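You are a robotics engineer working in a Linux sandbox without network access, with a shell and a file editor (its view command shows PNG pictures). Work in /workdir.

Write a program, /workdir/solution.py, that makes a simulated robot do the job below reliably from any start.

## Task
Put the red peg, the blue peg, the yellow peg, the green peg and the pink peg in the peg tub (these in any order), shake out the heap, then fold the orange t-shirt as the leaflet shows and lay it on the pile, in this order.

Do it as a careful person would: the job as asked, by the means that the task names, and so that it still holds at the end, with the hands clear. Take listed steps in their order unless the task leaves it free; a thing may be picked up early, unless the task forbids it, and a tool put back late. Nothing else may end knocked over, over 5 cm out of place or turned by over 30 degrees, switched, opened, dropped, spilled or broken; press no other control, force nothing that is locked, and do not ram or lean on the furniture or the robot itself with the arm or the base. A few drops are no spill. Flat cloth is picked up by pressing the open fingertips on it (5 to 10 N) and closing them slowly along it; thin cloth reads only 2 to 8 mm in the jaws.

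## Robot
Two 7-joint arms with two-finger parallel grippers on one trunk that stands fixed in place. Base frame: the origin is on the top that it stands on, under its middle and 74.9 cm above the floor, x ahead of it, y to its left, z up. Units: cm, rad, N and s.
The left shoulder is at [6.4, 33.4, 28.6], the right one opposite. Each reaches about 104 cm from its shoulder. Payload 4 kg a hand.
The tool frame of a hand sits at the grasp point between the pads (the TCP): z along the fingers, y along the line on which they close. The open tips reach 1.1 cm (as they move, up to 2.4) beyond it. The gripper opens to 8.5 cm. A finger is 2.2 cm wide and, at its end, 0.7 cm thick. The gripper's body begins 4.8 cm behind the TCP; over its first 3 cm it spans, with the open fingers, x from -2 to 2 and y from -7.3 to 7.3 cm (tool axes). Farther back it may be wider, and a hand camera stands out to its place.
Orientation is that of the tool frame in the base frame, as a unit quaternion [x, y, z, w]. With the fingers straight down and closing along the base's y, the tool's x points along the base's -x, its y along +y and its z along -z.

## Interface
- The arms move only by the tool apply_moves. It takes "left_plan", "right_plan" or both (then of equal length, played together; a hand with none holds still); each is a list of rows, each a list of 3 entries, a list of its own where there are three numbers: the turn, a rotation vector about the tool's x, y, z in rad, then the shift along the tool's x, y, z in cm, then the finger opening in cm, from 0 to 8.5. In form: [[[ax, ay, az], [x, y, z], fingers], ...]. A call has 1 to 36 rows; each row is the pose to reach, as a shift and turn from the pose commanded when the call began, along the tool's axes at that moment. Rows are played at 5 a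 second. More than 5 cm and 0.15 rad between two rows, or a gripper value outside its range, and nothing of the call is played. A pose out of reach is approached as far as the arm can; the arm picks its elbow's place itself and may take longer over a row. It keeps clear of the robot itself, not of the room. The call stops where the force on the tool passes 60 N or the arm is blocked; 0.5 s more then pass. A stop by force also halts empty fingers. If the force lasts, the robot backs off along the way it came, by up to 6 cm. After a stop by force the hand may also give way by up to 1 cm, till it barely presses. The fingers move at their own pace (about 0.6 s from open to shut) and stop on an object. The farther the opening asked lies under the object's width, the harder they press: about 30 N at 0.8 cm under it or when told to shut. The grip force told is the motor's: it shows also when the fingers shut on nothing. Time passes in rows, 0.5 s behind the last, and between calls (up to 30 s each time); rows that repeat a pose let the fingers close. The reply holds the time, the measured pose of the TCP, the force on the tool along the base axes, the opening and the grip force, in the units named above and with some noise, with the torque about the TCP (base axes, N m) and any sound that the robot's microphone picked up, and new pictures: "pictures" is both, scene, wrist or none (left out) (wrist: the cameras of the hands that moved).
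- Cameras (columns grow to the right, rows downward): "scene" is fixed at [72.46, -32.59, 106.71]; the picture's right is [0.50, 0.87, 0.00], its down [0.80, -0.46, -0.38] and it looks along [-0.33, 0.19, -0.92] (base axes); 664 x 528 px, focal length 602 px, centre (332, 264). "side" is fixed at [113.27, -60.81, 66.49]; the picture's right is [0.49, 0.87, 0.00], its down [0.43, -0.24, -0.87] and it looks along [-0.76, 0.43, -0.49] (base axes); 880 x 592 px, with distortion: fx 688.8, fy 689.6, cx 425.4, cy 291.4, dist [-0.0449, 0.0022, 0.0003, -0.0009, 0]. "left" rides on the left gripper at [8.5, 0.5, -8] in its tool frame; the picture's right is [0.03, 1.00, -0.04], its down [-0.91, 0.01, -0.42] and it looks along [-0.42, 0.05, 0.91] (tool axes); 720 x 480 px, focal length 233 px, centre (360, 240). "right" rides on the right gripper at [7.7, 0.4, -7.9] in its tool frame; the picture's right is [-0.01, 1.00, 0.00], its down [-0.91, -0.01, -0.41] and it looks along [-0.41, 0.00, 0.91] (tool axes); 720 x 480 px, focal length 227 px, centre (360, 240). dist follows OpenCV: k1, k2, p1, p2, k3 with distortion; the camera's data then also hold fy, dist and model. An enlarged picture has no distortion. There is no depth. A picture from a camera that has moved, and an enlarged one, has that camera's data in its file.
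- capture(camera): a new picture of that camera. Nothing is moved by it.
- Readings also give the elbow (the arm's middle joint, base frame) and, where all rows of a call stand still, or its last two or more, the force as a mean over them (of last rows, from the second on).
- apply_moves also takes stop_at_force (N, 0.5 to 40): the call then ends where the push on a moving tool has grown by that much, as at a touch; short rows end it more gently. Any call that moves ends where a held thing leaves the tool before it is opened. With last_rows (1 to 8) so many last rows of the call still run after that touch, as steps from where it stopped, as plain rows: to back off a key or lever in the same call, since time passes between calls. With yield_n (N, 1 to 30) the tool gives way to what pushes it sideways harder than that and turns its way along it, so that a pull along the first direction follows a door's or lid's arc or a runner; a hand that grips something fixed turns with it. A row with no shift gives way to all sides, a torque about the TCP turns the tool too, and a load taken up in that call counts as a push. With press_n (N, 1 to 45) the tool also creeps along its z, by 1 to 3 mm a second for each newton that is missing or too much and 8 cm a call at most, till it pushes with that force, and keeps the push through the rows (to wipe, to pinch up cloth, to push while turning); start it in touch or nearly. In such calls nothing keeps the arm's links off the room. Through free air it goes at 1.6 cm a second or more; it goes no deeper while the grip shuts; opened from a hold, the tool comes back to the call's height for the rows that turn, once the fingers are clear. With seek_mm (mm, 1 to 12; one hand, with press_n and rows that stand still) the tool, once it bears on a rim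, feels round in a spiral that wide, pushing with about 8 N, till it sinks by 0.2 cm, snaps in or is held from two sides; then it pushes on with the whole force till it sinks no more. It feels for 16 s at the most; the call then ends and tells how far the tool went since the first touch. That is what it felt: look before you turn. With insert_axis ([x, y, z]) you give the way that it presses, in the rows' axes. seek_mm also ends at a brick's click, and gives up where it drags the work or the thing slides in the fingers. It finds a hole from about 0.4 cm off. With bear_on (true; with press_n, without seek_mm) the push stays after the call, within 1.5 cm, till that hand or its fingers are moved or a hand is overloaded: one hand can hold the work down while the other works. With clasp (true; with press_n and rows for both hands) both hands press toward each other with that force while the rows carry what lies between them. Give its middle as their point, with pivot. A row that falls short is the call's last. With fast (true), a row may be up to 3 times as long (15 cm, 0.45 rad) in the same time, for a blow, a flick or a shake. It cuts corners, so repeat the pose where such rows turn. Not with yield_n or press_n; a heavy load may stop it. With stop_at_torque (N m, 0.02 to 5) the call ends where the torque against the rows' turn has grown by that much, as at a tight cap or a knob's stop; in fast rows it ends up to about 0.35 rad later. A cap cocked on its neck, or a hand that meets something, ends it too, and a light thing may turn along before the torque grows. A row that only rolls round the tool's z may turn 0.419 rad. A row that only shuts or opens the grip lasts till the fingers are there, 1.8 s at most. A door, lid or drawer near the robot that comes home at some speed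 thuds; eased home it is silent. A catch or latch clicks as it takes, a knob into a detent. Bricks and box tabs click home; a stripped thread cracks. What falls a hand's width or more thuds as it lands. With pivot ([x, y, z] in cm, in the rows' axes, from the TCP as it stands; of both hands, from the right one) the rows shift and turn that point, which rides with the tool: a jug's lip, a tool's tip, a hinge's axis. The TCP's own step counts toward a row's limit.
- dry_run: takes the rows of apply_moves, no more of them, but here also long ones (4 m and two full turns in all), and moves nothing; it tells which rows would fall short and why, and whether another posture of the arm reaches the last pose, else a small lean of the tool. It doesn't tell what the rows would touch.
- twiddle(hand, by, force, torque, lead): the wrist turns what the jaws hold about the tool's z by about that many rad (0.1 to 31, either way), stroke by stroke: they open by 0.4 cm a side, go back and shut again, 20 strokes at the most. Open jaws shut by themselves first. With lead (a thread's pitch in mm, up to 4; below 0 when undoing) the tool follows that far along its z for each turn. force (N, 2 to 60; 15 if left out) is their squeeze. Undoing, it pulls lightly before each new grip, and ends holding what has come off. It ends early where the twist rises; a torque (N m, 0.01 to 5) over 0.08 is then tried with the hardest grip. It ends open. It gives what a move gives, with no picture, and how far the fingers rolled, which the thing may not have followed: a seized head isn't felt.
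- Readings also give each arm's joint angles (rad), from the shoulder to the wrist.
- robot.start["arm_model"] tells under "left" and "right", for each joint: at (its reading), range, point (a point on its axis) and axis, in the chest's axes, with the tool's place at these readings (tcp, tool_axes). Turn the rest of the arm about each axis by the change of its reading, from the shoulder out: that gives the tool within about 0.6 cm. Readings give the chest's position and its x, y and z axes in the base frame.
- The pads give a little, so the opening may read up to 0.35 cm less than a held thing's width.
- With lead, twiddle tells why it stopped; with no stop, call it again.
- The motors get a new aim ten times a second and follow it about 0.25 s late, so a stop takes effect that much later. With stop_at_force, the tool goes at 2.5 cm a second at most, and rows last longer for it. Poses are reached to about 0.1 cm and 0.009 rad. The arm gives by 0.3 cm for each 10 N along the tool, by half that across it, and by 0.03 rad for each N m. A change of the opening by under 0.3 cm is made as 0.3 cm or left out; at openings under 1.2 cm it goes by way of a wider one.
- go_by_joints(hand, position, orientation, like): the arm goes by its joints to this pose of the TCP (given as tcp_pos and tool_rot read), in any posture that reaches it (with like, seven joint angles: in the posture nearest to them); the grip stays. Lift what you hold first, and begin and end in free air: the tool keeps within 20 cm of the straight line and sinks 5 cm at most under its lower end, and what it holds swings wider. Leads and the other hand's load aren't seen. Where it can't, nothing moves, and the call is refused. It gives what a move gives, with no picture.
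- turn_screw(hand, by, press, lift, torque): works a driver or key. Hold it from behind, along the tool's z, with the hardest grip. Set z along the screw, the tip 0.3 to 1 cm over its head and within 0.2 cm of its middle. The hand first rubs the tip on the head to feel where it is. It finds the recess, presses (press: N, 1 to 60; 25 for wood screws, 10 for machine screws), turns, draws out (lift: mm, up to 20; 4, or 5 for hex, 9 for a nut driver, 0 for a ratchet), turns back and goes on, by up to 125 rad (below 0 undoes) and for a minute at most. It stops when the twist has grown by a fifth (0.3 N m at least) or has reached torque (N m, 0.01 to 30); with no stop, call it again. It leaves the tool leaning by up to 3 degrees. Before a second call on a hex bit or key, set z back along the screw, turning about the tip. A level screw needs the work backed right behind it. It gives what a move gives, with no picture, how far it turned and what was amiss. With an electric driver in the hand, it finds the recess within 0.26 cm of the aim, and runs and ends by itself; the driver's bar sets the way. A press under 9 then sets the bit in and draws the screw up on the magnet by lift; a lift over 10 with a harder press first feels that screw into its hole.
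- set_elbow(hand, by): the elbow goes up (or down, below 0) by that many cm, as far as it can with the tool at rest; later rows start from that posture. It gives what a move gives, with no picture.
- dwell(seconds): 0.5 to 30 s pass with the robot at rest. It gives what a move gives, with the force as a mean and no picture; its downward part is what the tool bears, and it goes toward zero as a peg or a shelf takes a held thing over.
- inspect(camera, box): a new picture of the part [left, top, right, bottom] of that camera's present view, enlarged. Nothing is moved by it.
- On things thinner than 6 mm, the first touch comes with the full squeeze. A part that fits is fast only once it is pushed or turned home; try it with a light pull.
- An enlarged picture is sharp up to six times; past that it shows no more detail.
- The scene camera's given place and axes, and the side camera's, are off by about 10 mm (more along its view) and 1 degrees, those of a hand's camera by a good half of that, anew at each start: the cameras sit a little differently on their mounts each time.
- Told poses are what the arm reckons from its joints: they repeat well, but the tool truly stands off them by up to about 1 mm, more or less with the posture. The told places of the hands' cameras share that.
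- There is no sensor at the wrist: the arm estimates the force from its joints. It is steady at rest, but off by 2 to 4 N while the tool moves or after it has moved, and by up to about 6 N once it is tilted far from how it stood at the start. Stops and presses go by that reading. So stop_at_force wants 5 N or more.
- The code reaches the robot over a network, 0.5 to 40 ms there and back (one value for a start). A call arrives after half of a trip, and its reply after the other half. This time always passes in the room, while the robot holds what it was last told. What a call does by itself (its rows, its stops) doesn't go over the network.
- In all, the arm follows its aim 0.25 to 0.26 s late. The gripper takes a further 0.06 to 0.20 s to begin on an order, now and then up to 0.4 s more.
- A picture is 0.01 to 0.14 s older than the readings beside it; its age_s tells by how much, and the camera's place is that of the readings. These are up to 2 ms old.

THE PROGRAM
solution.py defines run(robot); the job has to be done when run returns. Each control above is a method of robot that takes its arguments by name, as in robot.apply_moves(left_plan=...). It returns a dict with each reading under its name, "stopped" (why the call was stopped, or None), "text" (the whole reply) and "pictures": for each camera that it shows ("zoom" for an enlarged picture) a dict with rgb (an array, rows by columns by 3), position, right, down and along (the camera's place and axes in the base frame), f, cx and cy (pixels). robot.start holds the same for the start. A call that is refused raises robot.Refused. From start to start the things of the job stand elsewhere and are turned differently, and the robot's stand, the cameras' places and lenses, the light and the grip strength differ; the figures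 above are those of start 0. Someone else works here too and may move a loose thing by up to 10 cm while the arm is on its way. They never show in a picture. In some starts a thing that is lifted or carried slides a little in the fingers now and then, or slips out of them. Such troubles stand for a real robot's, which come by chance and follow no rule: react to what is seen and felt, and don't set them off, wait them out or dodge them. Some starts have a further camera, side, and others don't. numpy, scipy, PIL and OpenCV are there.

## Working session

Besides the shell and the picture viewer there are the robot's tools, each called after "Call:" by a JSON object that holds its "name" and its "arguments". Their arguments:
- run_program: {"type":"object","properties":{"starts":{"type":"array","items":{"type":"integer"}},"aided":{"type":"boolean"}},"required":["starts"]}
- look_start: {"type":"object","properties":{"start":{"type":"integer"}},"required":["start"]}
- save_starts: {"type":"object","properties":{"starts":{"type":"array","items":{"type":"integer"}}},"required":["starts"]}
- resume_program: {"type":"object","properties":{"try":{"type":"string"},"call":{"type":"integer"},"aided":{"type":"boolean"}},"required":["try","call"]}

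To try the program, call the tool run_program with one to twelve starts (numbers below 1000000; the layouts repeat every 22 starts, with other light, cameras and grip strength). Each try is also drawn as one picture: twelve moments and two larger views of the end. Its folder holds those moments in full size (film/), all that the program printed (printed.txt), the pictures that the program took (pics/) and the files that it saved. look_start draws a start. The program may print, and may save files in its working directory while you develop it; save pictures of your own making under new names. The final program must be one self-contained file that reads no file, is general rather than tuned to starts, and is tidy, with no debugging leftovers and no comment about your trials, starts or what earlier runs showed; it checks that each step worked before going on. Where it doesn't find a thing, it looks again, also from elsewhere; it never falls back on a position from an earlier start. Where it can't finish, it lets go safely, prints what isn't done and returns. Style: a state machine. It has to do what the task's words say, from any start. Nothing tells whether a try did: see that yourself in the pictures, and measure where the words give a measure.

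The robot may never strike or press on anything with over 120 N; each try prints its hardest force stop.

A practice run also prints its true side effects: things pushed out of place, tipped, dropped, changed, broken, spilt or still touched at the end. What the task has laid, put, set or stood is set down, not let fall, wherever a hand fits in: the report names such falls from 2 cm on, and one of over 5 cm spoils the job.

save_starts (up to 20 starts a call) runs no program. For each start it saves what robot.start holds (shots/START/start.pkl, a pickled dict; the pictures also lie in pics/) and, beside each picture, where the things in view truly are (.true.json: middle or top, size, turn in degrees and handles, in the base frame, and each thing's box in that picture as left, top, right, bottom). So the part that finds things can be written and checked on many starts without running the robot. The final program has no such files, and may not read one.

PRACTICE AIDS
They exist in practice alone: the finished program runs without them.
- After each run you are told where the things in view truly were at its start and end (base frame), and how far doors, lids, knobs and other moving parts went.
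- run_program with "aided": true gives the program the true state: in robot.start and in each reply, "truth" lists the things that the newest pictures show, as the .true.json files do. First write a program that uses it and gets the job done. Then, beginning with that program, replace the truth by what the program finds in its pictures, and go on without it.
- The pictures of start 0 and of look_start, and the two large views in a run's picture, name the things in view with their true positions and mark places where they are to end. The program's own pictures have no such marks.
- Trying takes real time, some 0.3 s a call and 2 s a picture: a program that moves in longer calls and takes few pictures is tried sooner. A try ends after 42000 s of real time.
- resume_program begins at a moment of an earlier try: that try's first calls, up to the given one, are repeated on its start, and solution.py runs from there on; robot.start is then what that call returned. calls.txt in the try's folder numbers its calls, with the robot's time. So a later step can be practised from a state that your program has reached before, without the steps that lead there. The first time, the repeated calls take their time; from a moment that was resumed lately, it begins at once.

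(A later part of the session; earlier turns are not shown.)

```bash
cd /workdir && cat dev/src/00_head.py dev/src/10_arms.py
```

```text
"""Put the pegs in their tub, shake out the orange t-shirt, fold it and lay it on the pile.

Lengths are in cm and angles in rad, in the robot's base frame. Job, at the end of the
file, is the state machine; Arms plans and plays its moves; Room and Shirt hold what the
pictures show.
"""
import itertools
import math
from contextlib import contextmanager
from dataclasses import dataclass, replace
from functools import partial

import cv2
import numpy as np
from scipy import ndimage
from scipy.optimize import least_squares
from scipy.spatial import cKDTree
from scipy.spatial.transform import Rotation

HANDS = ("left", "right")
SIDE = {"left": 1, "right": -1}
OTHER = {"left": "right", "right": "left"}
UP = np.array([0.0, 0.0, 1.0])
deg = math.radians


class Trouble(Exception):
    """A step did not go as planned."""


def norm(v):
    return np.linalg.norm(v, axis=-1)


def unit(v):
    v = np.asarray(v, float)
    return v / np.maximum(norm(v), 1e-9)[..., None]


def along(angle):
    return np.stack([np.cos(angle), np.sin(angle)], -1)


def angle_of(v):
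    v = np.asarray(v, float)
    return np.arctan2(v[..., 1], v[..., 0])


def across(v):
    """The level direction a quarter turn to the left of v."""
    v = np.asarray(v, float)
    return np.stack([-v[..., 1], v[..., 0]], -1)


def wrap(angle, period=2 * math.pi):
    return (angle + period / 2) % period - period / 2


def over(value, limit=0.0):
    return np.maximum(value - limit, 0.0)


def xyz(xy, z):
    xy = np.asarray(xy, float)[..., :2]
    return np.concatenate([xy, np.broadcast_to(z, xy.shape[:-1])[..., None]], -1)


@dataclass
class Frame:
    """A place on the table with a direction; local points are (ahead, to the left)."""
    origin: np.ndarray
    angle: float

    @property
    def ahead(self):
        return along(self.angle)

    @property
    def left(self):
        return across(self.ahead)

    def world(self, local):
        return self.origin + np.asarray(local, float) @ np.array([self.ahead, self.left])

    def local(self, world):
        return (np.asarray(world, float) - self.origin) @ np.array([self.ahead, self.left]).T

    def near(self, other, distance=1.5, turn=deg(5)):
        return norm(self.origin - other.origin) < distance and abs(wrap(self.angle - other.angle)) < turn

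    def corners(self, size):
        return self.world(np.array([[1, 1], [1, -1], [-1, -1], [-1, 1]]) * np.asarray(size) / 2)


# ---------------------------------------------------------------- the arms

SHOULDER = {hand: np.array([6.0, 33.0 * SIDE[hand], 28.6]) for hand in HANDS}
REST = {hand: np.array([42.0, 44.0 * SIDE[hand], 36.0]) for hand in HANDS}
UPPER_ARM, FOREARM, WRIST_TO_TCP = 42.1, 31.4, 31.0
UNDOABLE = 30.0

# The longest step and turn of a row; the last of these needs fast rows.
GENTLE, STEADY, BRISK = (2.5, 0.12), (4.2, 0.13), (9.0, 0.3)

# How far each ball of the hand and of the arm may stand off its place, as the arm picks its elbow's place itself.
SWAY = np.array([0, 0, 0, 0.5, 1.0] + [0] * 8 + [1.5, 2.5, 3.2, 3.5, 3.2, 2.5, 1.5])


def hand_balls(grip):
    """Balls (x, y, z, radius) that enclose the hand, in its tool frame; the first five lie on its axis."""
    finger, knuckle = grip / 2 + 0.4, 3.0 + grip / 4
    return np.array([(0, 0, -3, 1.5), (0, 0, -11, 4.5), (0, 0, -17, 4.2), (0, 0, -24, 4.5), (0, 0, -31, 5.2),
                     (0, finger, -1, 1.0), (0, -finger, -1, 1.0), (0, knuckle, -5.5, 2.3), (0, -knuckle, -5.5, 2.3),
                     (8.5, 0, -8.5, 2.6), (-3.9, 0, -11, 2.3), (6, 2.3, -17.5, 3), (6, -2.3, -17.5, 3)], float)


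def tip_offset(axes, grip):
    """From the TCP to the point between the fingertips that is level with their lowest edge."""
    beyond = np.sqrt(5.715 ** 2 - (np.asarray(grip) / 2 - 0.55) ** 2) - 3.27
    lower = np.abs(axes[..., 2, 1]) * (0.6 + np.asarray(grip) / 2)
    return axes[..., 2] * beyond[..., None] - axes[..., 0] * np.clip(5 * axes[..., 2:, 0], -1, 1) - lower[..., None] * UP


def tool_axes(heading, lean):
    """The camera's side faces `heading`; then the fingertips swing out from straight down by `lean`."""
    turn = Rotation.from_rotvec(xyz(-across(lean), 0.0)) * Rotation.from_rotvec(np.asarray(heading)[..., None] * UP)
    return turn.as_matrix() * [1, -1, -1]


def tool_of(poses):
    """The TCP and tool axes of poses, which are (fingertip x, y, z, heading, lean x, lean y, grip)."""
    axes = tool_axes(poses[..., 3], poses[..., 4:6])
    return poses[..., :3] - tip_offset(axes, poses[..., 6]), axes


def azimuth(hand, point):
    return angle_of(np.asarray(point)[..., :2] - SHOULDER[hand][:2])


def raised_elbow(hand, wrist):
    """The centre of the circle that the elbow can swing round, and the elbow at its highest."""
    span = np.clip(norm(wrist - SHOULDER[hand]), 12.0, UPPER_ARM + FOREARM - 0.05)[..., None]
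    line = unit(wrist - SHOULDER[hand])
    foot = (UPPER_ARM ** 2 - FOREARM ** 2 + span ** 2) / (2 * span)
    centre = SHOULDER[hand] + foot * line
    return centre, centre + np.sqrt(UPPER_ARM ** 2 - foot ** 2) * unit(UP - line * line[..., 2:])


def strain(hand, points):
    """A quick measure of how awkward places are for a hand's fingertips."""
    radius = norm(points[..., :2] - SHOULDER[hand][:2])
    upright, leaning = (np.sqrt(over(72.0 ** 2 - (points[..., 2] + 33.4 * math.cos(lean) - 28.6) ** 2))
                        + 33.4 * math.sin(lean) for lean in (deg(10), deg(60)))
    far = 2.0 * (over(radius, upright) / (leaning - upright)) ** 2 + 3.0 * over(radius, leaning - 1)
    near = (over(28.0, radius) / 8) ** 3 + (over(17.0, norm(points[..., :2])) / 4) ** 2
    return far + near + over(15.0, norm(points[..., :2] - SHOULDER[OTHER[hand]][:2]))


def pair_strain(left, right):
    """The same for both hands, with the cost of arms that come close or cross."""
    gaps = []
    for hand, own, other in (("left", left, right), ("right", right, left)):
        arm, offset = own[..., :2] - SHOULDER[hand][:2], other[..., :2] - SHOULDER[hand][:2]
        beside = -SIDE[hand] * (across(unit(arm)) * offset).sum(-1)
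        gaps.append(np.where((unit(arm) * offset).sum(-1) < norm(arm), beside, norm(offset - arm)))
    return strain("left", left) + strain("right", right) + (over(11.0, np.minimum(*gaps)) / 7) ** 2


@dataclass
class Way:
    """A point of a path for the fingertips; the planner picks how the hand is turned there."""
    at: np.ndarray
    grip: float = 0.0
    jaws: float = None          # if given, the jaws close level, along this direction
    slack: float = 0.0          # or up to this far off it
    tilt: float = deg(50)       # and the hand tilts about that line by no more than this
    cant: float = 0.0           # how far the jaws may be out of level
    pitch: float = 0.0          # the tilt about the jaws' line from which `tilt` counts
    lean: np.ndarray = None     # if given, the lean that would be best
    beside: tuple = None        # if given, the frame, size and height of a thing that stands close by
    turn: float = 0.0           # how far what is held has turned since the last point
    rigid: float = 0.0          # how much it matters that the hand neither twists nor pitches against what it holds
    sees: np.ndarray = None     # if given, `at` is a place for the camera, which has to see these points


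class Stances:
    """Poses of a hand, with the room they need and their cost; with `most`, only so many of the cheapest."""

    def __init__(self, hand, poses, cost, room, most=None):
        tcp, axes = tool_of(poses)
        shoulder, wrist = SHOULDER[hand], tcp - WRIST_TO_TCP * axes[..., 2]
        elbow = raised_elbow(hand, wrist)[1]
        on_hand = hand_balls(poses[:, 6].max())
        on_arm = [wrist + f * (elbow - wrist) for f in (0.25, 0.5, 0.75, 1.0)]
        on_arm += [elbow + f * (shoulder - elbow) for f in (0.2, 0.4, 0.6)]
        balls = np.concatenate([tcp[:, None] + on_hand[:, :3] @ axes.transpose(0, 2, 1), np.stack(on_arm, 1)], 1)
        self.radii = np.array([*on_hand[:, 3], 4.6, 4.6, 4.8, 6.0, 5.0, 5.0, 5.0])
        cost = cost + self._joint_cost(shoulder, elbow, wrist, axes) + 0.5 * norm(poses[:, 4:6])
        keep = cost < cost.min() + (25 if most else np.inf)
        cost, poses, balls = cost[keep], poses[keep], balls[keep]
        bulky = self.radii > 2
        columns = np.min([np.hypot(norm(balls[:, :13, :2] - s[:2]), over(balls[:, :13, 2], 33.0)) - 2.5 * (s is not shoulder)
                          for s in SHOULDER.values()], 0) - np.where(balls[:, :13, 2] > 20, 6.0, 4.6)
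        spare = room.distance(balls) - self.radii
        cost += 3.0 * over(1.5, spare)[:, bulky].sum(1) + 0.3 * over(4.0, spare[:, bulky].min(1))
        cost += 1.2 * over(5.5, spare[:, 13:].min(1))
        cost += 6.0 * over(self.radii + 0.5, balls[..., 2] - room.table)[:, bulky].sum(1)
        cost += 3.0 * over(self.radii[:13] + 1.5, columns).sum(1)
        keep = np.argsort(cost)[:most] if most else slice(None)
        self.poses, self.cost, self.balls = poses[keep], cost[keep], balls[keep]

    @staticmethod
    def _joint_cost(shoulder, elbow, wrist, axes):
        span, forearm = norm(wrist - shoulder), unit(wrist - elbow)
        outward = unit(xyz(wrist - shoulder, 0.0))
        pitch = np.arcsin((unit(elbow - shoulder) * outward).sum(-1))
        hinge = np.cross(forearm, axes[..., 2])
        bend = np.arccos(np.clip((forearm * axes[..., 2]).sum(-1), -1, 1))
        droop = np.arcsin(np.clip((hinge * np.cross(UP, outward)).sum(-1), -1, 1))
        roll = np.arccos(np.clip(-(unit(hinge) * axes[..., 1]).sum(-1), -1, 1))
        return (12 * over(span, 72.0) + 0.05 * over(span, 62.0) + 12 * over(26.0, span) + 1.5 * over(deg(10), pitch)
                + 40 * over(bend, deg(110)) + 12 * over(deg(18), droop) + 20 * over(roll, deg(145)) + 0.04 * roll ** 2)

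    def gaps_to(self, other, choice, slim):
        """The gaps to one pose of the other arm; a slim arm has nothing standing off its axis."""
        use = np.r_[0:5, 13:20] if slim else np.arange(20)
        balls, radii = other.balls[choice, use], (other.radii + SWAY)[use]
        flat = self.balls.reshape(-1, 3)
        apart = np.sqrt(over((flat ** 2).sum(1)[:, None] + (balls ** 2).sum(1) - 2 * flat @ balls.T))
        return ((apart - radii).min(1).reshape(len(self.poses), -1) - self.radii - SWAY).min(1)

    def gaps(self, other):
        """The gaps to the other arm, pose by pose."""
        apart = norm(self.balls[:, :, None] - other.balls[:, None])
        return (apart - (self.radii + SWAY)[:, None] - other.radii - SWAY).min((1, 2))


class Arms:
    """Plans and plays the moves of both arms."""

    def __init__(self, robot, room):
        self.robot, self.room, self.now = robot, room, robot.start
        self.grip = {hand: min(8.5, self.opening(hand)) for hand in HANDS}
        self.meetings = 0
        self.pressing = {}      # the commanded axes of hands that give under a press
        self.mount = {}
        for hand in HANDS:
            picture = robot.start["pictures"].get(hand) or robot.capture(camera=hand)["pictures"][hand]
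            tcp, axes = self.tool(hand)
            self.mount[hand] = ((picture["position"] - tcp) @ axes,
                                np.array([picture["right"], picture["down"], picture["along"]]) @ axes,
                                np.array([picture["cx"], picture["cy"]]) / picture["f"])

    def tool(self, hand):
        return np.array(self.now[hand + "_tcp_pos"]), Rotation.from_quat(self.now[hand + "_tool_rot"]).as_matrix()

    def pose(self, hand):
        tcp, axes = self.tool(hand)
        tip = tcp + tip_offset(axes, self.grip[hand])
        lean = unit(axes[:2, 2]) * math.acos(min(1.0, -axes[2, 2]))
        upright = Rotation.from_rotvec(xyz(across(lean), 0.0)).apply(axes[:, 0])
        heading = azimuth(hand, tip) + wrap(angle_of(upright) - azimuth(hand, tip))
        return np.array([*tip, heading, *lean, self.grip[hand]])

    def tip(self, hand):
        return self.pose(hand)[:3]

    def opening(self, hand):
        return float(self.now[hand + "_opening"])

    def force(self, hand):
        return np.array(self.now[hand + "_wrist_force"])

    def call(self, control, **arguments):
        try:
            reply = getattr(self.robot, control)(**arguments)
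        except self.robot.Refused as refusal:
            raise Trouble(f"{control} was refused: {refusal}") from refusal
        if "left_tcp_pos" in reply:
            self.now, self.pressing = reply, {}
        return reply

    # ---- planning

    def nearness(self, gap):
        """The cost of a gap between the arms; it grows each time that they have been in each other's way."""
        return 6.0 * over(1.2, gap) + (0.25 + 0.5 * min(self.meetings, 3)) * over(4.5, gap)

    def stances(self, hand, way):
        facing = azimuth(hand, way.at)
        if way.jaws is None:
            turn, out, side = (np.radians(a).ravel() for a in np.meshgrid(
                np.arange(-150, 151, 15), (-45, -30, -15, 0, 12, 24, 36, 48, 60, 70), (-32, -14, 0, 14, 32)))
            heading = round(facing / deg(15)) * deg(15) + turn
            lean, cost = out[:, None] * along(facing) + side[:, None] * across(along(facing)), 0 * turn
        else:
            off, flip, out, side = (a.ravel() for a in np.meshgrid(
                np.linspace(-way.slack, way.slack, 1 + 2 * math.ceil(way.slack / deg(15) - 0.01)), (-1, 0, 1),
                np.linspace(-way.tilt, way.tilt, 1 + 2 * math.ceil(way.tilt / deg(7))),
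                np.linspace(-way.cant, way.cant, 1 + 2 * math.ceil(way.cant / deg(8)))))
            heading = facing + wrap(way.jaws + math.pi / 2 + off - facing, math.pi) + flip * math.pi
            lean = (way.pitch + out[:, None]) * along(heading) + side[:, None] * across(along(heading))
            cost = 4 * off ** 2 + 99 * (np.abs(heading - facing) > deg(165))
            cost += out ** 2 + 20 * side ** 2 if way.lean is None else 0
        if way.lean is not None:
            cost += 2.5 * norm(lean - way.lean) ** 2
        if way.beside:
            (frame, size, top), axes, balls = way.beside, tool_axes(heading, lean), hand_balls(way.grip)
            points = way.at + balls[:, :3] @ axes.transpose(0, 2, 1) - tip_offset(axes, way.grip)[:, None]
            outside = xyz(np.abs(frame.local(points[..., :2])) - np.divide(size, 2), points[..., 2] - way.at[2] - top)
            cost += 4 * over(balls[:, 3], norm(over(outside))).sum(1)
        tips = np.tile(np.asarray(way.at, float), (len(heading), 1))
        if way.sees is not None:
            shifts = np.repeat([-24.0, -16.0, -8.0, 0.0, 10.0], len(heading))
            heading, lean = np.tile(heading, 5), np.tile(lean, (5, 1))
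            tips, cost = self._viewpoints(hand, way, way.at + shifts[:, None] * xyz(along(facing), 0.0), heading, lean)
            cost += 0.1 * np.abs(shifts)
        keep = cost < cost.min() + 12
        poses = np.column_stack([tips, heading, lean, np.full(len(tips), way.grip)])
        return Stances(hand, poses[keep], cost[keep], self.room, 450)

    def _viewpoints(self, hand, way, cameras, heading, lean):
        """The fingertips' places for these places of the camera, and the cost of what it would miss."""
        offset, camera_axes, half_field = self.mount[hand]
        axes = tool_axes(heading, lean)
        rays = unit(way.sees - cameras[:, None]) @ axes
        seen = rays @ camera_axes.T
        outside = over(np.abs(np.arctan2(seen[..., :2], seen[..., 2:])), np.arctan(half_field) - 0.05).sum(-1)
        covered = over(np.arctan2(-rays[..., 0], rays[..., 2]), math.atan2(offset[0] - 1.8, 2.5 - offset[2]))
        return cameras - axes @ offset + tip_offset(axes, way.grip), 25 * (outside + covered).max(1)

    def plan(self, ways, from_here=True):
        """The cheapest poses through each hand's ways, and the cost of the worst point and of the whole.

        For a way that is None, the hand stays as it stands now.
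        """
        count = len(next(iter(ways.values())))
        stances, steps = {}, {}
        for hand in HANDS if from_here else ways:
            path = [None] * from_here + ways.get(hand, [None] * count)
            still = Stances(hand, self.pose(hand)[None], 0.0, self.room)
            still.cost[:] = 0
            known = {key: self.stances(hand, way) if way else still for key, way in {id(way): way for way in path}.items()}
            stances[hand] = [known[id(way)] for way in path]
            steps[hand] = [self._step_cost(a.poses, b.poses, *((way.turn, way.rigid) if a is not b and way else ()))
                           for a, b, way in zip(stances[hand], stances[hand][1:], path[1:])]
        extra = {hand: [0.0] * len(stances[hand]) for hand in stances}
        chosen = {hand: self._cheapest(stances[hand], steps[hand], extra[hand]) for hand in stances}
        for slim, hand in itertools.product((True, False), HANDS) if len(stances) == 2 else ():
            extra[hand] = [self.nearness(own.gaps_to(other, choice, slim)) for own, other, choice
                           in zip(stances[hand], stances[OTHER[hand]], chosen[OTHER[hand]][0])]
            chosen[hand] = self._cheapest(stances[hand], steps[hand], extra[hand])
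        worst = max((stance.cost + more)[choice] for hand in stances for stance, more, choice
                    in list(zip(stances[hand], extra[hand], chosen[hand][0]))[-count:])
        poses = {hand: np.array([s.poses[c] for s, c in zip(stances[hand], chosen[hand][0])])[-count:] for hand in ways}
        return poses, worst, sum(total for _, total in chosen.values())

    @staticmethod
    def _step_cost(before, after, turn=0.0, rigid=0.0):
        before, after = before.astype(np.float32), after.astype(np.float32)
        twist = np.abs(after[None, :, 3] - before[:, None, 3] - np.float32(turn))
        swing = np.hypot(after[None, :, 4] - before[:, None, 4], after[None, :, 5] - before[:, None, 5])
        stiff = 1.5 if max(before[0, 6], after[0, 6]) < 2 else 0.15
        short = 1 + 20 * math.exp(-norm(after[0, :3] - before[0, :3]) / 3)
        first, second = ((poses[:, 4:6] * along(poses[:, 3])).sum(1) for poses in (before, after))
        wrench = twist + np.abs(second - first[:, None])
        return short * (stiff * twist + 0.3 * swing) + 0.2 * twist ** 2 + 0.6 * swing ** 2 + rigid * wrench

    @staticmethod
    def _cheapest(stances, steps, extra):
        total, back = stances[0].cost + extra[0], []
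        for stance, step, more in zip(stances[1:], steps, extra[1:]):
            through = total[:, None].astype(np.float32) + step
            back.append(through.argmin(0))
            total = through.min(0) + stance.cost + more
        choices = [int(total.argmin())]
        for pointers in reversed(back):
            choices.insert(0, int(pointers[choices[0]]))
        return choices, float(total.min())

    def cost(self, ways):
        return self.plan(ways, from_here=False)[2]

    def route(self, ways, then):
        """Poses through the ways from which those in `then` can follow, and the cost of the worst point.

        More points are put in where the straight way between two poses is worse than either.
        """
        more = max(map(len, then.values()), default=0)
        for _ in range(3):
            count = len(next(iter(ways.values())))
            poses, worst, _ = self.plan({hand: path + then.get(hand, path[-1:] * more) for hand, path in ways.items()})
            paths = {hand: np.vstack([self.pose(hand), *poses.get(hand, [self.pose(hand)] * count)[:count]]) for hand in HANDS}
            left, right = (Stances(hand, np.linspace(path[:-1], path[1:], 7).reshape(-1, 7), 0.0, self.room)
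                           for hand, path in paths.items())
            cost = (np.maximum(left.cost, right.cost) + self.nearness(left.gaps(right))).reshape(7, count)
            excess = cost.max(0) - np.maximum(cost[0], cost[-1])
            if excess.max() < 2:
                break
            ways = {hand: list(path) for hand, path in ways.items()}
            for k, (hand, path) in itertools.product(np.flatnonzero(excess >= 2)[::-1], ways.items()):
                way = path[k] and replace(path[k], turn=path[k].turn / 2)
                path[k:k + 1] = [way and Way(paths[hand][k:k + 2, :3].mean(0), way.grip, turn=way.turn), way]
        return {hand: paths[hand][1:] for hand in ways}, max(worst, excess.max())

    # ---- moving

    def play(self, poses, pace=STEADY, hold=0, **options):
        """Go through the poses; returns whether a touch that was asked for ended the move."""
        paths = {hand: [self.pose(hand)] for hand in poses}
        for goals in zip(*poses.values()):
            stretches = [(path[-1], goal) for path, goal in zip(paths.values(), goals)]
            landing = pace[0] > 5 and any(goal[2] < min(start[2] - 1, self.room.table + 10) for start, goal in stretches)
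            rows = next((n for n in range(1, 60) if all(self._within(hand, np.linspace(*stretch, n + 1), STEADY if landing else pace)
                                                        for hand, stretch in zip(paths, stretches))), 60)
            for path, stretch in zip(paths.values(), stretches):
                path.extend(np.linspace(*stretch, rows + 1)[1:])
        paths = {hand: np.array(path[1:] + path[-1:] * hold) for hand, path in paths.items()}
        if pace[0] > 5:
            options["fast"] = True
        done, setbacks = 0, 0
        while done < len(next(iter(paths.values()))):
            part = {hand: path[done:done + 36] for hand, path in paths.items()}
            reply = self.call("apply_moves", pictures="none", **options,
                              **{hand + "_plan": self._rows(hand, path) for hand, path in part.items()})
            self.grip.update({hand: float(path[-1, 6]) for hand, path in part.items()})
            slipped = "left the tool" in (reply["stopped"] or "")
            if reply["stopped"] and not slipped:
                if "stop_at_force" in options:
                    return True
                raise Trouble(f"a move was stopped: {reply['stopped']}")
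            if "fast" in options and not slipped and self._misses(part)[-1] > 0.6:
                self.call("dwell", seconds=0.5)
            misses = self._misses(part)
            if not slipped and (misses[-1] < 1.5 or "press_n" in options):
                self.pressing = {hand: tool_of(path[-1])[1] for hand, path in part.items() if "press_n" in options}
                done += 36
                continue
            if slipped and any(self.opening(hand) < self.grip[hand] + 0.08 for hand in part if self.grip[hand] < 2):
                raise Trouble("what was held left the fingers")
            blocked = max(norm(self.force(hand)) for hand in part) > 12
            if blocked or setbacks > 2 or not (slipped or any([self.raise_elbow(hand) for hand in part])):
                self.meetings += "other arm" in reply["text"]
                raise Trouble("a move fell short")
            done, setbacks = done + int(misses.argmin()), setbacks + 1
        return False

    def _misses(self, paths):
        """How far the hands are from each row of their paths."""
        return np.max([norm((path - self.pose(hand))[:, :6] * [1, 1, 1, 0, 5, 5]) for hand, path in paths.items()], 0)

    @staticmethod
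    def _within(hand, path, pace):
        """Whether these rows keep to a pace, and ask no more of the shoulder and the elbow than they can follow."""
        tcp, axes = tool_of(path)
        turns = Rotation.from_matrix(axes[:-1].transpose(0, 2, 1) @ axes[1:]).magnitude()
        wrist = tcp - WRIST_TO_TCP * axes[..., 2]
        forearm = unit(wrist - raised_elbow(hand, wrist)[1])
        return (norm(np.diff(path[:, :3], axis=0)).max() <= pace[0] and norm(np.diff(tcp, axis=0)).max() <= pace[0] + 0.6
                and turns.max() <= pace[1] and norm(np.diff(forearm, axis=0)).max() <= max(0.16, pace[1] - 0.14)
                and np.abs(wrap(np.diff(azimuth(hand, wrist)))).max() <= 0.24)

    def _rows(self, hand, path):
        origin, start = self.tool(hand)
        start = self.pressing.get(hand, start)
        tcp, axes = tool_of(path)
        turns, shifts = Rotation.from_matrix(start.T @ axes).as_rotvec(), (tcp - origin) @ start
        return [[t.tolist(), s.tolist(), float(g)] for t, s, g in zip(turns, shifts, np.clip(path[:, 6], 0, 8.5))]

    def nudge(self, shifts, grip=None, **options):
        """Shift hands from where they are, through one offset or several, without turning them."""
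        poses = {}
        for hand, offsets in shifts.items():
            poses[hand] = self.pose(hand) + np.pad(np.atleast_2d(offsets).astype(float), ((0, 0), (0, 4)))
            poses[hand][:, 6] = self.grip[hand] if grip is None else grip
        return self.play(poses, **options)

    def go(self, ways, then=None, **options):
        """Go through the ways, in poses from which the ways in `then` can follow."""
        return self.follow(*self.route(ways, then or {}), **options)

    def follow(self, poses, worst, **options):
        if worst > UNDOABLE:
            raise Trouble("the arms can't get there")
        return self.play(poses, **options)

    def travel(self, goals, clearance, then=None):
        """Take the hands over everything to their goals, at once or in turn; a hand without one goes to its rest."""
        goals = dict(goals)
        for hand in HANDS:
            if hand not in goals and norm(self.tip(hand) - REST[hand]) > 2:
                goals[hand] = Way(REST[hand], max(self.grip[hand], 3.0))
        if not goals:
            return
        count = 1 + math.ceil(max(norm((goal.at - self.tip(hand))[:2]) for hand, goal in goals.items()) / 16)
        arcs = {hand: self._arc(hand, goal, clearance, count) for hand, goal in goals.items()}
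        poses, worst = self.route(arcs, then or {})
        for first in HANDS if len(goals) == 2 and worst > 3 else ():
            ahead, behind = arcs[first], arcs[OTHER[first]]
            in_turn = self.route({first: ahead + ahead[-1:] * len(behind), OTHER[first]: [None] * len(ahead) + behind}, then or {})
            if in_turn[1] < worst - 1:
                poses, worst = in_turn
        self.follow(poses, worst, pace=BRISK)
        for hand in goals:
            self.raise_elbow(hand)
            if abs(self.now[hand + "_joint angles"][0] + SIDE[hand] * azimuth(hand, self.tip(hand))) > 1.7:
                self.unwind(hand, self.pose(hand)[:6])

    def _arc(self, hand, goal, clearance, count):
        """Ways round the shoulder to a goal, each high enough for the stretches before and after it."""
        end = goal.at if goal.sees is None else self.stances(hand, goal).poses[0, :3]
        ends = [(azimuth(hand, p), max(20.0, norm(p[:2] - SHOULDER[hand][:2])), p[2]) for p in (self.tip(hand), end)]
        fine = np.linspace(*ends, 8 * count - 7)
        track = SHOULDER[hand][:2] + along(fine[:, 0]) * fine[:, 1:2]
        return [Way(xyz(track[k], max(fine[k, 2], self.room.highest(track[max(k - 8, 0):k + 9], 5.0) + 6.0,
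                                      self.room.table + clearance)), goal.grip) for k in range(0, len(fine), 8)] + [goal]

    def rise(self, height):
        """Open both hands and take them up to at least that height, and toward the middle of their reach."""
        shifts = {}
        for hand in HANDS:
            tip = self.tip(hand)
            climb, radius = over(height, tip[2]), norm(tip[:2] - SHOULDER[hand][:2])
            back = xyz(along(azimuth(hand, tip)), 0.0) * np.clip(48 - radius, -0.8 * climb, 0.4 * climb)
            shifts[hand] = [min(climb, 5.0) * UP + 0.1 * back, climb * UP + back]
        self.nudge(shifts, grip=4.0)

    def part(self):
        """Take each hand a little up and, where there is room, away from the other arm."""
        poses = {}
        for hand in HANDS:
            outward = SIDE[hand] * across(along(azimuth(hand, self.tip(hand))))
            choices = self.pose(hand) + [[*(step * outward), 3, 0, 0, 0, 0] for step in (6, 3, 0)]
            poses[hand] = Stances(hand, choices, np.arange(3.0), self.room, 1).poses
        self.play(poses)

    def swivel(self, hand):
        """How far the elbow has drifted from its highest place."""
        tcp, axes = self.tool(hand)
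        return norm(raised_elbow(hand, tcp - WRIST_TO_TCP * axes[:, 2])[1] - self.now[hand + "_elbow"])

    def raise_elbow(self, hand):
        drifted = self.swivel(hand) > 8.5
        if drifted:
            self.call("set_elbow", hand=hand, by=20)
        return drifted

    def unwind(self, hand, pose):
        """Go by the joints to a pose high over the table, elbow up and wrist unwound."""
        tcp, axes = tool_of(np.array([*pose, self.grip[hand]]))
        self.call("go_by_joints", hand=hand, position=tcp.tolist(), orientation=Rotation.from_matrix(axes).as_quat().tolist(),
                  like=[float(-SIDE[hand] * azimuth(hand, tcp)), 0.4, 0.0, 1.5, 0.0, 1.2, 0.0])
```

```bash
cd /workdir && cat dev/src/20_view.py dev/src/22_eyes.py dev/src/25_room.py
```

```text
# ---------------------------------------------------------------- pictures

class Grid:
    """Square cells on the table, indexed [ahead, left] in a frame at their middle."""

    def __init__(self, frame, size, cell):
        self.frame, self.cell = frame, cell
        self.shape = tuple(int(round(s / cell)) for s in size)
        self.middle = (np.array(self.shape) - 1) / 2
        self.xy = self.place(np.stack(np.indices(self.shape), -1))

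    def place(self, index):
        return self.frame.world((np.asarray(index) - self.middle) * self.cell)

    def index(self, xy):
        return self.frame.local(np.asarray(xy)[..., :2]) / self.cell + self.middle

    def at(self, cells, xy):
        index = np.clip(np.rint(self.index(xy)), 0, np.array(self.shape) - 1).astype(int)
        return cells[index[..., 0], index[..., 1]]

    def area(self, mask):
        return np.count_nonzero(mask) * self.cell ** 2

    def depth(self, mask):
        """How far each cell lies inside the mask; below zero outside it."""
        inner, outer = (cv2.distanceTransform(m.astype(np.uint8), cv2.DIST_L2, 5) for m in (mask, ~mask))
        return (np.minimum(inner, 1e4) - np.minimum(outer, 1e4)) * self.cell

    def opened(self, mask, radius):
        return self.depth(self.depth(mask) > radius) >= -radius

    def closed(self, mask, radius):
        return self.depth(self.depth(mask) >= -radius) > radius

    def blobs(self, mask, least):
        """The mask's connected parts of at least that area, the largest first."""
        _, labels, stats, _ = cv2.connectedComponentsWithStats(mask.astype(np.uint8), connectivity=4)
        areas = stats[1:, cv2.CC_STAT_AREA] * self.cell ** 2
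        return [labels == k + 1 for k in np.argsort(-areas) if areas[k] >= least]

    def convex(self, mask):
        hull = cv2.convexHull(cv2.findNonZero(mask.astype(np.uint8)))
        return cv2.fillConvexPoly(np.zeros(self.shape, np.uint8), hull, 1) > 0

    def box(self, frame, size):
        return (np.abs(frame.local(self.xy)) <= np.asarray(size) / 2).all(-1)

    def rectangle(self, mask):
        """The tightest rectangle round the mask: a frame along its longer side, and its size."""
        a, b, c, _ = self.place(cv2.boxPoints(cv2.minAreaRect(np.argwhere(mask).astype(np.float32))))
        long, short = sorted((b - a, c - b), key=norm, reverse=True)
        return Frame((a + c) / 2, float(angle_of(long))), np.array([norm(long), norm(short)]) + self.cell


class View:
    """One picture. Its tones are log(red/green), log(blue/green) and log(green), less the table's."""

    def __init__(self, picture, hand, tint=None):
        self.hand = hand
        self.rgb = np.ascontiguousarray(picture["rgb"], np.uint8)
        self.position = np.asarray(picture["position"], float)
        self.axes = np.array([picture["right"], picture["down"], picture["along"]], float)
        self.told = self.position, self.axes
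        self.focal = float(picture["f"])
        self.centre = np.array([picture["cx"], picture["cy"]]) - 0.5
        red, green, blue = cv2.split(cv2.log(cv2.GaussianBlur(self.rgb.astype(np.float32), (0, 0), 0.7) + 4))
        self.tones = cv2.merge([red - green, blue - green, green])
        self.tint = self._table_tone(self._main_tint() if tint is None else tint)
        self.tones -= self.tint.astype(np.float32)

    def _main_tint(self):
        """The greenest of the colours that cover much of the space before the robot."""
        tones = self.sample(xyz(np.stack(np.mgrid[0:100, -45:50], -1), 0.0)).reshape(-1, 3)
        tones = tones[tones[:, 2] > 4.1]
        edges = np.arange(-0.6, 0.3, 0.01)
        counts = ndimage.gaussian_filter(np.histogram2d(tones[:, 0], tones[:, 1], [edges, edges])[0], 1.5)
        peaks = np.argwhere((counts == ndimage.maximum_filter(counts, 7)) & (counts >= 0.3 * counts.max()))
        return np.array([*edges[peaks[0]], 5.2])

    def _table_tone(self, guess):
        tones = self.tones[::5, ::5].reshape(-1, 3)
        tones = tones[(norm(tones[:, :2] - guess[:2]) < 0.04) & (tones[:, 2] > 4.1)]
        return np.median(tones, 0) if len(tones) > 300 else guess

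    def corrected(self, errors):
        """Apply this camera's shift (cm) and turn (degrees) from where it is told to be."""
        error, (position, axes) = errors[HANDS.index(self.hand)], self.told
        self.position = position + error[:3] @ axes
        self.axes = Rotation.from_rotvec(np.radians(error[3:])).as_matrix() @ axes
        return self

    def marks(self):
        """Rays, in the camera's axes, to spots that can be told apart, and their descriptions."""
        sift = cv2.SIFT_create(1200, contrastThreshold=0.015)
        spots, looks = sift.detectAndCompute(cv2.cvtColor(self.rgb, cv2.COLOR_RGB2GRAY), None)
        return unit(xyz((np.reshape([spot.pt for spot in spots], (-1, 2)) - 0.25 - self.centre) / self.focal, 1.0)), looks

    def pixels(self, points):
        seen = (points - self.position) @ self.axes.T
        flat = seen[..., :2] / np.maximum(seen[..., 2:], 0.5)
        return np.clip(flat * self.focal + self.centre, -9, 9999).astype(np.float32)

    def sample(self, points):
        """The tones at a sheet of points; not a number where they are out of the picture."""
        return cv2.remap(self.tones, self.pixels(points), None, cv2.INTER_LINEAR,
                         borderMode=cv2.BORDER_CONSTANT, borderValue=(np.nan,) * 3)


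WHITE = np.array([0.13, 0.06])


def is_table(tones):
    return (np.hypot(tones[..., 0], 0.7 * tones[..., 1]) < 0.06) & (np.abs(tones[..., 2] + 0.25) < 0.6)


def is_pale(tones):
    return (np.hypot(tones[..., 0] - WHITE[0], 0.7 * (tones[..., 1] - WHITE[1])) < 0.11) & ~is_table(tones)


def is_lit(tones):
    return tones[..., 2] > -0.8


def hue_and_strength(tones):
    colour = tones[..., :2] - WHITE
    return np.degrees(angle_of(colour)), norm(colour)


def redness(tones):
    """How much redder than the table an orange colour is; zero for other colours."""
    hue, _ = hue_and_strength(tones)
    return np.where((hue > -62) & (hue < 15) & (tones[..., 2] > -2.2), tones[..., 0], 0.0)


def orange_cells(grid, red):
    """The cells that are about as red as the reddest broad patch, which wood never is."""
    ranked, least = np.sort(red[grid.opened(red > 0.35, 1.2)]), round(80 / grid.cell ** 2)
    return red > (0.62 * ranked[-least] if len(ranked) >= least else np.inf)


class Eyes:
    """The hand cameras, with what their own pictures tell of how they sit on their brackets."""

    def __init__(self, arms):
        self.arms = arms
        self.tint = dict.fromkeys(HANDS)
        self.error = np.zeros((2, 6))

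    def take(self, hand):
        view = View(self.arms.call("capture", camera=hand)["pictures"][hand], hand, self.tint[hand])
        self.tint[hand] = view.tint if self.tint[hand] is None else self.tint[hand]
        return view.corrected(self.error)

    def enlarge(self, view, points):
        """A sharper picture of the part of a view that shows the points."""
        pixels, size = view.pixels(points), view.rgb.shape[1::-1]
        low, high = np.clip(pixels.min(0) - 8, 0, size), np.clip(pixels.max(0) + 8, 0, size)
        reply = self.arms.call("inspect", camera=view.hand, box=[int(v) for v in (*low, *high)])
        return View(reply["pictures"]["zoom"], view.hand, view.tint).corrected(self.error)

    def calibrate(self, views):
        """Shift and turn each camera on its bracket till the rays to marks seen in two views meet."""
        marks = [view.marks() for view in views]
        pairs = [(i, j, *marks[i][0][best.queryIdx], *marks[j][0][best.trainIdx])
                 for i, j in itertools.combinations(range(len(views)), 2) if min(len(marks[i][0]), len(marks[j][0])) > 2
                 for best, second in cv2.BFMatcher().knnMatch(marks[i][1], marks[j][1], k=2)
                 if best.distance < 0.8 * second.distance]

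        def misses(error, pairs):
            for view in views:
                view.corrected(error.reshape(2, 6))
            places, axes = np.array([v.position for v in views]), np.array([v.axes for v in views])
            i, j = pairs[:, :2].astype(int).T
            a, b = np.einsum("ni,nij->nj", pairs[:, 2:5], axes[i]), np.einsum("ni,nij->nj", pairs[:, 5:], axes[j])
            base, normal = places[j] - places[i], np.cross(a, b)
            depths = np.stack([(np.cross(base, ray) * normal).sum(1) for ray in (b, a)], 1) / (norm(normal)[:, None] ** 2 + 1e-9)
            sound = (depths.min(1) > 18) & (depths.max(1) < 250) & (norm(normal) > 0.1)
            return views[0].focal * (base * unit(normal)).sum(1) / (norm(depths) + 1e-9), sound

        def residuals(error, scale):
            miss = misses(error, pairs)[0]
            return np.r_[np.sign(miss) * np.sqrt(np.log1p((miss / scale) ** 2)), error / 0.6]

        pairs = np.reshape(pairs, (-1, 8))
        miss, sound = misses(self.error, pairs)
        pairs = pairs[sound & (np.abs(miss) < 12)]
        for scale in (3.0, 1.0, 0.4) if len(pairs) > 60 else ():
            self.error = least_squares(residuals, self.error.ravel(), args=(scale,)).x.reshape(2, 6)
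        for view in views:
            view.corrected(self.error)


# ---------------------------------------------------------------- the things on the table

LEAFLET, LEAFLET_TOP, LEAFLET_RIDGE = (42.0, 19.3), 26.5, 3.7
PILE_BOARD, PILE, PILE_TOP, FULL_PILE_TOP = (26.0, 21.0), (22.9, 18.9), 5.1, 9.5
PEG_BOARD, BOARD_TOP = (32.0, 17.0), 0.9
TUB, TUB_FLOOR, TUB_TOP = (14.0, 11.0), 1.3, 4.5
PEG_LENGTH, PEG_TOP = 7.4, 1.2
# Each peg's hue, and by how much its colour stands out at the least.
PEG_COLOURS = {"red": (-3, 0.3), "pink": (27, 0.17), "blue": (130, 0.33), "green": (-148, 0.3), "yellow": (-84, 0.16)}
POSTS = ((0.0, 0.0), (6.0, 33.0), (6.0, -33.0))


def fit_rectangle(grid, inside, outside, size, angles):
    """The frame in which a rectangle best covers `inside` and is ringed by `outside`, and how well."""
    cells = np.rint(np.asarray(size)[::-1] / grid.cell / 2 - 0.5).astype(int) * 2 + 1
    wider = cells + 2 * round(2.0 / grid.cell)
    maps = np.dstack([inside, outside]).astype(np.float32)
    fits = []
    for angle in angles:
        turn = cv2.getRotationMatrix2D(tuple(grid.middle[::-1]), -math.degrees(angle - grid.frame.angle), 1)
        turned = cv2.warpAffine(maps, turn, grid.shape[::-1])
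        core, whole = (cv2.boxFilter(turned, -1, tuple(map(int, n)), normalize=False, borderType=cv2.BORDER_CONSTANT)
                       for n in (cells, wider))
        score = core[..., 0] / cells.prod() + 0.5 * (whole - core)[..., 1] / (wider.prod() - cells.prod())
        best = np.argwhere(score >= score.max() - 1e-3)
        best = best[norm(best - best[0]) * grid.cell < 4].mean(0)
        fits.append((Frame(Frame(grid.frame.origin, angle).world((best - grid.middle) * grid.cell), angle),
                     score.max() / 1.5))
    return max(fits, key=lambda fit: fit[1])


class Room:
    """The table and what stands on it."""

    def __init__(self):
        self.grid = Grid(Frame(np.array([45.0, 0.0]), 0.0), (190, 190), 1.0)
        self.table = -0.4
        self.top = np.ones(self.grid.shape, bool)
        self.bare = self.top
        self.leaflet = self.pile = self.board = self.tub = self.heap = None
        self.supposed = {}
        self.update()

    def survey(self, views):
        """Find the table's top, and each thing by the patch of the top that it hides in every view."""
        grid = self.grid

        def share(test, height):
            tones = [view.sample(xyz(grid.xy, self.table + height)) for view in views]
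            return sum(test(t) * is_lit(t) for t in tones) / np.maximum(sum(is_lit(t) for t in tones), 1)

        green = share(is_table, 0.0)
        parts = grid.blobs(grid.opened(green > 0.55, 2.0), 150)
        if not parts:
            return False
        joined = grid.blobs((grid.depth(np.any(parts, 0)) > -7) | grid.opened(green > 0.2, 2.0), 150)[0]
        self.top = grid.box(*grid.rectangle(np.any(parts, 0) & joined))
        self.bare = grid.opened(green > 0, 1.5) & self.top
        hidden = self.top & ~self.bare
        orange = hidden & (share(lambda tones: redness(tones) > 0.3, 2.0) > 0.7)
        heaps = grid.blobs(orange_cells(grid, share(redness, 2.0) * orange), 60)
        self.heap = grid.xy[heaps[0]].mean(0) if heaps else None
        pale, heap = share(is_pale, 3.5), heaps[0] if heaps else 0
        looks = {PEG_BOARD: 1 - 0.25 * pale, PILE_BOARD: 0.75 + 0.25 * pale, LEAFLET: 0.75 + 0.25 * pale}

        def explain(left, sizes):
            choices = [(0.0, {})]
            for size in sizes:
                frame, score = fit_rectangle(grid, left * looks[size], self.bare, size, np.radians(np.arange(0, 180, 4)))
                if score > 0.6:
                    rest, frames = explain(left * ~grid.box(frame, size), sizes - {size})
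                    choices.append((score + rest, {size: frame, **frames}))
            return max(choices, key=lambda choice: choice[0])

        self.board, self.pile, self.leaflet = map(explain(hidden * (1 - 0.5 * heap), set(looks))[1].get, looks)
        if self.leaflet and heaps:
            self.leaflet = self._fit_leaflet(views)
        if self.board:
            ends = [Frame(self.board.world((s * 10.0, 0)), self.board.angle + math.pi / 2) for s in (1, -1)]
            self.tub = max(ends, key=lambda end: pale[grid.box(end, TUB)].mean())
        self.update()
        return all(thing is not None for thing in (self.leaflet, self.pile, self.board, self.heap))

    def _fit_leaflet(self, views):
        """The frame, facing the heap, in which the table shows just outside the leaflet's edges and not within them."""
        edges = []
        for grown in (-0.5, 1.0):
            half = np.divide(LEAFLET, 2) + grown
            gable = np.array([(0, -half[1], 0), (0, LEAFLET_RIDGE, LEAFLET_TOP + grown), (0, half[1], 0)])
            near, far = (gable + (end * half[0], 0, self.table) for end in (-1, 1))
            edges.extend(np.linspace(np.r_[near, near[:2], far[:2]], np.r_[far, near[1:], far[1:]], 12).reshape(-1, 3))
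        edges, weights = np.array(edges), np.repeat([1.0, -1.0], len(edges) // 2)
        best = replace(self.leaflet, angle=self.leaflet.angle + math.pi * (self.leaflet.local(self.heap)[1] > 0))
        for step in (2.0, 0.6):
            frames = [Frame(best.world((u * step, v * step)), best.angle + deg(1.5 * turn * step))
                      for u, v, turn in itertools.product(range(-4, 5), range(-4, 5), range(-2, 3))]
            points = np.array([xyz(frame.world(edges[:, :2]), edges[:, 2]) for frame in frames])
            best = frames[np.argmin(sum(is_table(view.sample(points)) @ weights for view in views)
                                    + [0.1 * norm(frame.origin - self.leaflet.origin) for frame in frames])]
        return best

    @contextmanager
    def as_if(self, **frames):
        """Plan as if the pile, the board or the tub stood in these frames, or were not there where one is None."""
        before, self.supposed = self.supposed, {**self.supposed, **frames}
        self.update()
        try:
            yield
        finally:
            self.supposed = before
            self.update()

    def update(self):
        """Work out the heights of things, the distances from them and the space left for cloth."""
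        grid = self.grid
        pile, board, tub = (self.supposed.get(name, getattr(self, name)) for name in ("pile", "board", "tub"))
        self.floor = np.zeros(grid.shape)
        if board:
            self.floor[grid.box(board, PEG_BOARD)] = BOARD_TOP
        self.heights = np.zeros(grid.shape)
        if pile:
            self.heights[grid.box(pile, PILE_BOARD)] = BOARD_TOP
            self.heights[grid.box(pile, PILE)] = FULL_PILE_TOP
        if tub:
            self.heights[grid.box(tub, TUB)] = TUB_TOP
        if self.leaflet:
            side, half = self.leaflet.local(grid.xy)[..., 1], LEAFLET[1] / 2 + 1
            roof = np.interp(side, [-half, LEAFLET_RIDGE - 1, LEAFLET_RIDGE + 1, half], [1, LEAFLET_TOP, LEAFLET_TOP, 1])
            self.heights = np.where(grid.box(self.leaflet, np.add(LEAFLET, 1)), roof, self.heights)
        posts = np.min([norm(grid.xy - post) for post in POSTS], 0)
        self.clear = np.minimum(grid.depth(self.heights == 0), posts - 6.0)
        self.inland = grid.depth(self.top)
        self.levels = np.array([h for h in np.arange(2.0, LEAFLET_TOP + 1, 2.5) if (self.heights >= h).any()])
        self.gaps = np.dstack([np.zeros(grid.shape + (0,))] + [over(grid.depth(self.heights < h), 0.5) for h in self.levels])

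    def distance(self, points):
        """How far points are from the things on the table and from the trunk."""
        rise = over(points[..., 2:] - self.table - self.levels)
        things = np.hypot(self.grid.at(self.gaps, points), rise).min(-1, initial=99.0)
        return np.minimum(things, norm(points[..., :2]) - np.where(points[..., 2] < 14, 5.5, 3.5))

    def surface(self, xy):
        """The height of what cloth would lie on at these places."""
        tops = ((self.board, PEG_BOARD, BOARD_TOP), (self.pile, PILE_BOARD, BOARD_TOP), (self.pile, PILE, PILE_TOP))
        return self.table + np.max([top * (np.abs(frame.local(xy)) < np.add(size, 0.4) / 2).all(-1) for frame, size, top in tops], 0)

    def highest(self, xy, within):
        """The height of the tallest thing near any of these places."""
        near = self.grid.at(self.gaps, xy).reshape(-1, len(self.levels) or 1).min(0, initial=99.0) < within
        return self.table + max([0.0, *self.levels[near[:len(self.levels)]]])


def find_pile(view, room, near):
    """The pile's frame, pointing to its collar; None if it does not show."""
    def cream_patches(grid):
        tones = view.sample(xyz(grid.xy, room.table + PILE_TOP - 0.8))
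        cream = is_pale(tones) & (tones[..., 2] > -0.25) & room.grid.at(room.inland > -6, grid.xy)
        return tones, cream, grid.blobs(grid.opened(grid.closed(cream, 0.5), 3.0), 200)

    wide, fits = Grid(near, (90, 90), 0.5), []
    taken = wide.box(room.leaflet, LEAFLET) | wide.box(room.board, PEG_BOARD)
    for patch in cream_patches(wide)[2]:
        grid = Grid(Frame(wide.xy[patch].mean(0), 0.0), (44, 44), 0.25)
        tones, cream, _ = cream_patches(grid)
        cream &= norm(tones[..., :2] - np.nanmedian(tones[wide.at(patch, grid.xy)], 0)[:2]) < 0.06
        frame = grid.frame
        for turns in (np.arange(-90, 90, 6), np.arange(-4, 5)):
            frame, score = fit_rectangle(grid, cream, ~cream, np.subtract(PILE, 1.2), frame.angle + np.radians(turns))
        shade = cv2.morphologyEx(cv2.GaussianBlur(np.nan_to_num(tones[..., 2]), (0, 0), 1.5), cv2.MORPH_BLACKHAT,
                                 np.ones((17, 17), np.uint8))
        if score > 0.75 and wide.area(patch) < 750 and wide.area(patch & taken) < 100:
            fits.append((score, max((replace(frame, angle=frame.angle + a) for a in (0, math.pi)),
                                    key=lambda f: shade[grid.box(replace(f, origin=f.world((6.5, 0))), (7, 11))].mean())))
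    return max(fits, key=lambda fit: fit[0], default=(0, None))[1]


def find_tub(view, room):
    """The tub's frame, along its longer side; None if it does not show."""
    grid = Grid(room.tub, (40, 40), 0.2)
    tones = view.sample(xyz(grid.xy, room.table + TUB_TOP))
    wood = ~is_table(tones) & is_lit(tones) & grid.box(room.board, PEG_BOARD) & ~grid.box(room.tub, TUB)
    if grid.area(wood) < 20:
        return None
    steel = is_pale(tones) & is_lit(tones) & (tones[..., 1] > np.percentile(tones[wood, 1], 30) + 0.11)
    steel = ndimage.binary_fill_holes(grid.closed(grid.opened(steel, 0.25), 0.8))
    unsure = ~steel & (~is_lit(tones) | (hue_and_strength(tones)[1] > 0.45))
    frame = room.tub
    for turns in (np.arange(-90, 90, 6), np.arange(-4, 5)):
        frame, score = fit_rectangle(grid, steel + 0.6 * unsure, ~steel, TUB, frame.angle + np.radians(turns))
    return frame if score > 0.8 else None


def find_board(view, room, frame):
    """The peg board's frame, which is about the given one; None if it does not show."""
    for cell, size, turns in ((0.5, (76, 76), np.arange(-90, 90, 5)), (0.2, (44, 30), np.arange(-4, 4.1, 0.5))):
        grid = Grid(frame, size, cell)
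        tones = view.sample(xyz(grid.xy, room.table + BOARD_TOP))
        wood = grid.closed(grid.opened(~is_table(tones) & (tones[..., 2] > -0.45), 0.5), 1.0)
        wood &= ~grid.box(room.leaflet, LEAFLET) & ~grid.box(room.pile, PILE_BOARD)
        unsure = is_pale(tones) | ~room.grid.at(room.top, grid.xy)
        frame, score = fit_rectangle(grid, wood * (1 - 0.15 * unsure), ~wood | unsure, PEG_BOARD, frame.angle + np.radians(turns))
    return frame if score > 0.75 else None


@dataclass
class Peg:
    colour: str
    frame: Frame
    foot: float
    length: float


def find_pegs(view, room, grid):
    """The best match outside the tub for each peg: a narrow patch that has more of its colour than what is round it."""
    tones = view.sample(xyz(grid.xy, room.table + 1.3))
    colours = np.nan_to_num(tones[..., :2] - WHITE).astype(np.float32)
    usable = (tones[..., 2] + np.maximum(over(tones[..., 0]), tones[..., 1]) > -0.75) & (room.grid.at(room.inland, grid.xy) > -2)
    usable &= ~grid.box(room.leaflet, LEAFLET) & ~grid.box(room.tub, TUB) & (norm(grid.xy - room.heap) > 14)
    wood = colours[usable & grid.box(room.board, PEG_BOARD)]
    wood = np.median(wood, 0) if len(wood) * grid.cell ** 2 > 40 else np.zeros(2)
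    disc = cv2.getStructuringElement(cv2.MORPH_ELLIPSE, (round(1.8 / grid.cell) * 2 + 1,) * 2)
    found = []
    for colour, (hue, least) in PEG_COLOURS.items():
        rise = cv2.morphologyEx(over(colours @ along(deg(hue)), over(wood @ along(deg(hue)))), cv2.MORPH_TOPHAT, disc)
        rise *= usable & (unit(colours) @ along(deg(hue)) > 0.7)
        for patch in grid.blobs(grid.closed(rise > 0.6 * least, 0.4), 2.5):
            peak = np.percentile(rise[patch], 85)
            blob = grid.blobs(grid.closed(patch & (rise > 0.45 * peak), 0.4), 0)[0]
            frame, size = grid.rectangle(blob)
            tone = np.median(colours[patch & (rise >= peak)], 0)
            off = abs(wrap(angle_of(tone) - deg(hue)))
            fits = 3.5 < size[0] < 9.8 and 0.8 < size[1] < 3.6 and room.grid.at(room.top, frame.origin)
            if fits and peak > least and off < deg(30):
                spread = grid.xy[blob] - grid.xy[blob].mean(0)
                frame.angle = float(angle_of(np.linalg.eigh(spread.T @ spread)[1][:, 1]))
                frame.origin = frame.world((0, frame.local(grid.xy[grid.convex(blob)].mean(0))[1]))
                levels = room.surface(frame.world([(-3, 0), (0, 0), (3, 0)]))
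                foot = float(max(levels[1], levels[::2].mean()))
                scale = (view.position[2] - foot - 0.6 * PEG_TOP) / (view.position[2] - room.table - 1.3)
                frame.origin = view.position[:2] + (frame.origin - view.position[:2]) * scale
                doubt = abs(size[0] - PEG_LENGTH) + 5 * off + 2 * abs(math.log(norm(tone) / (0.42 if colour == "pink" else 0.75)))
                found.append((doubt, Peg(colour, frame, foot, size[0])))
    pegs = {}
    for _, peg in sorted(found, key=lambda match: match[0]):
        if peg.colour not in pegs and all((np.abs(p.frame.local(peg.frame.origin)) > (3, 1)).any() for p in pegs.values()):
            pegs[peg.colour] = peg
    return pegs


def peg_grip(peg, others, room):
    """Where along a peg to grip it, how wide, and from what level, so that the fingers come down on nothing else."""
    grips = []
    for shift, opening in itertools.product(np.arange(-3.0, 3.1, 0.75), (4.0, 3.0)):
        beside = np.linspace(0.9, opening / 2 + 1.0, 4)
        fingers = peg.frame.world(list(itertools.product(shift + np.array([-1.4, 0, 1.4]), np.r_[beside, -beside])))
        level = max(peg.foot, room.surface(fingers).max())
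        things = [(room.tub, TUB)] + [(other.frame, (PEG_LENGTH, 1.9)) for other in others]
        blocked = sum((np.abs(frame.local(fingers)) < np.divide(size, 2)).all(-1).sum() for frame, size in things)
        blocked += 3 * over(10.5, norm(peg.frame.world((shift, 0)) - POSTS).min())
        grips.append((4 * (level - peg.foot) + 0.5 * abs(shift) + 0.6 * (opening < 4) + 0.7 * blocked, shift, opening, level))
    return min(grips)[1:]
```

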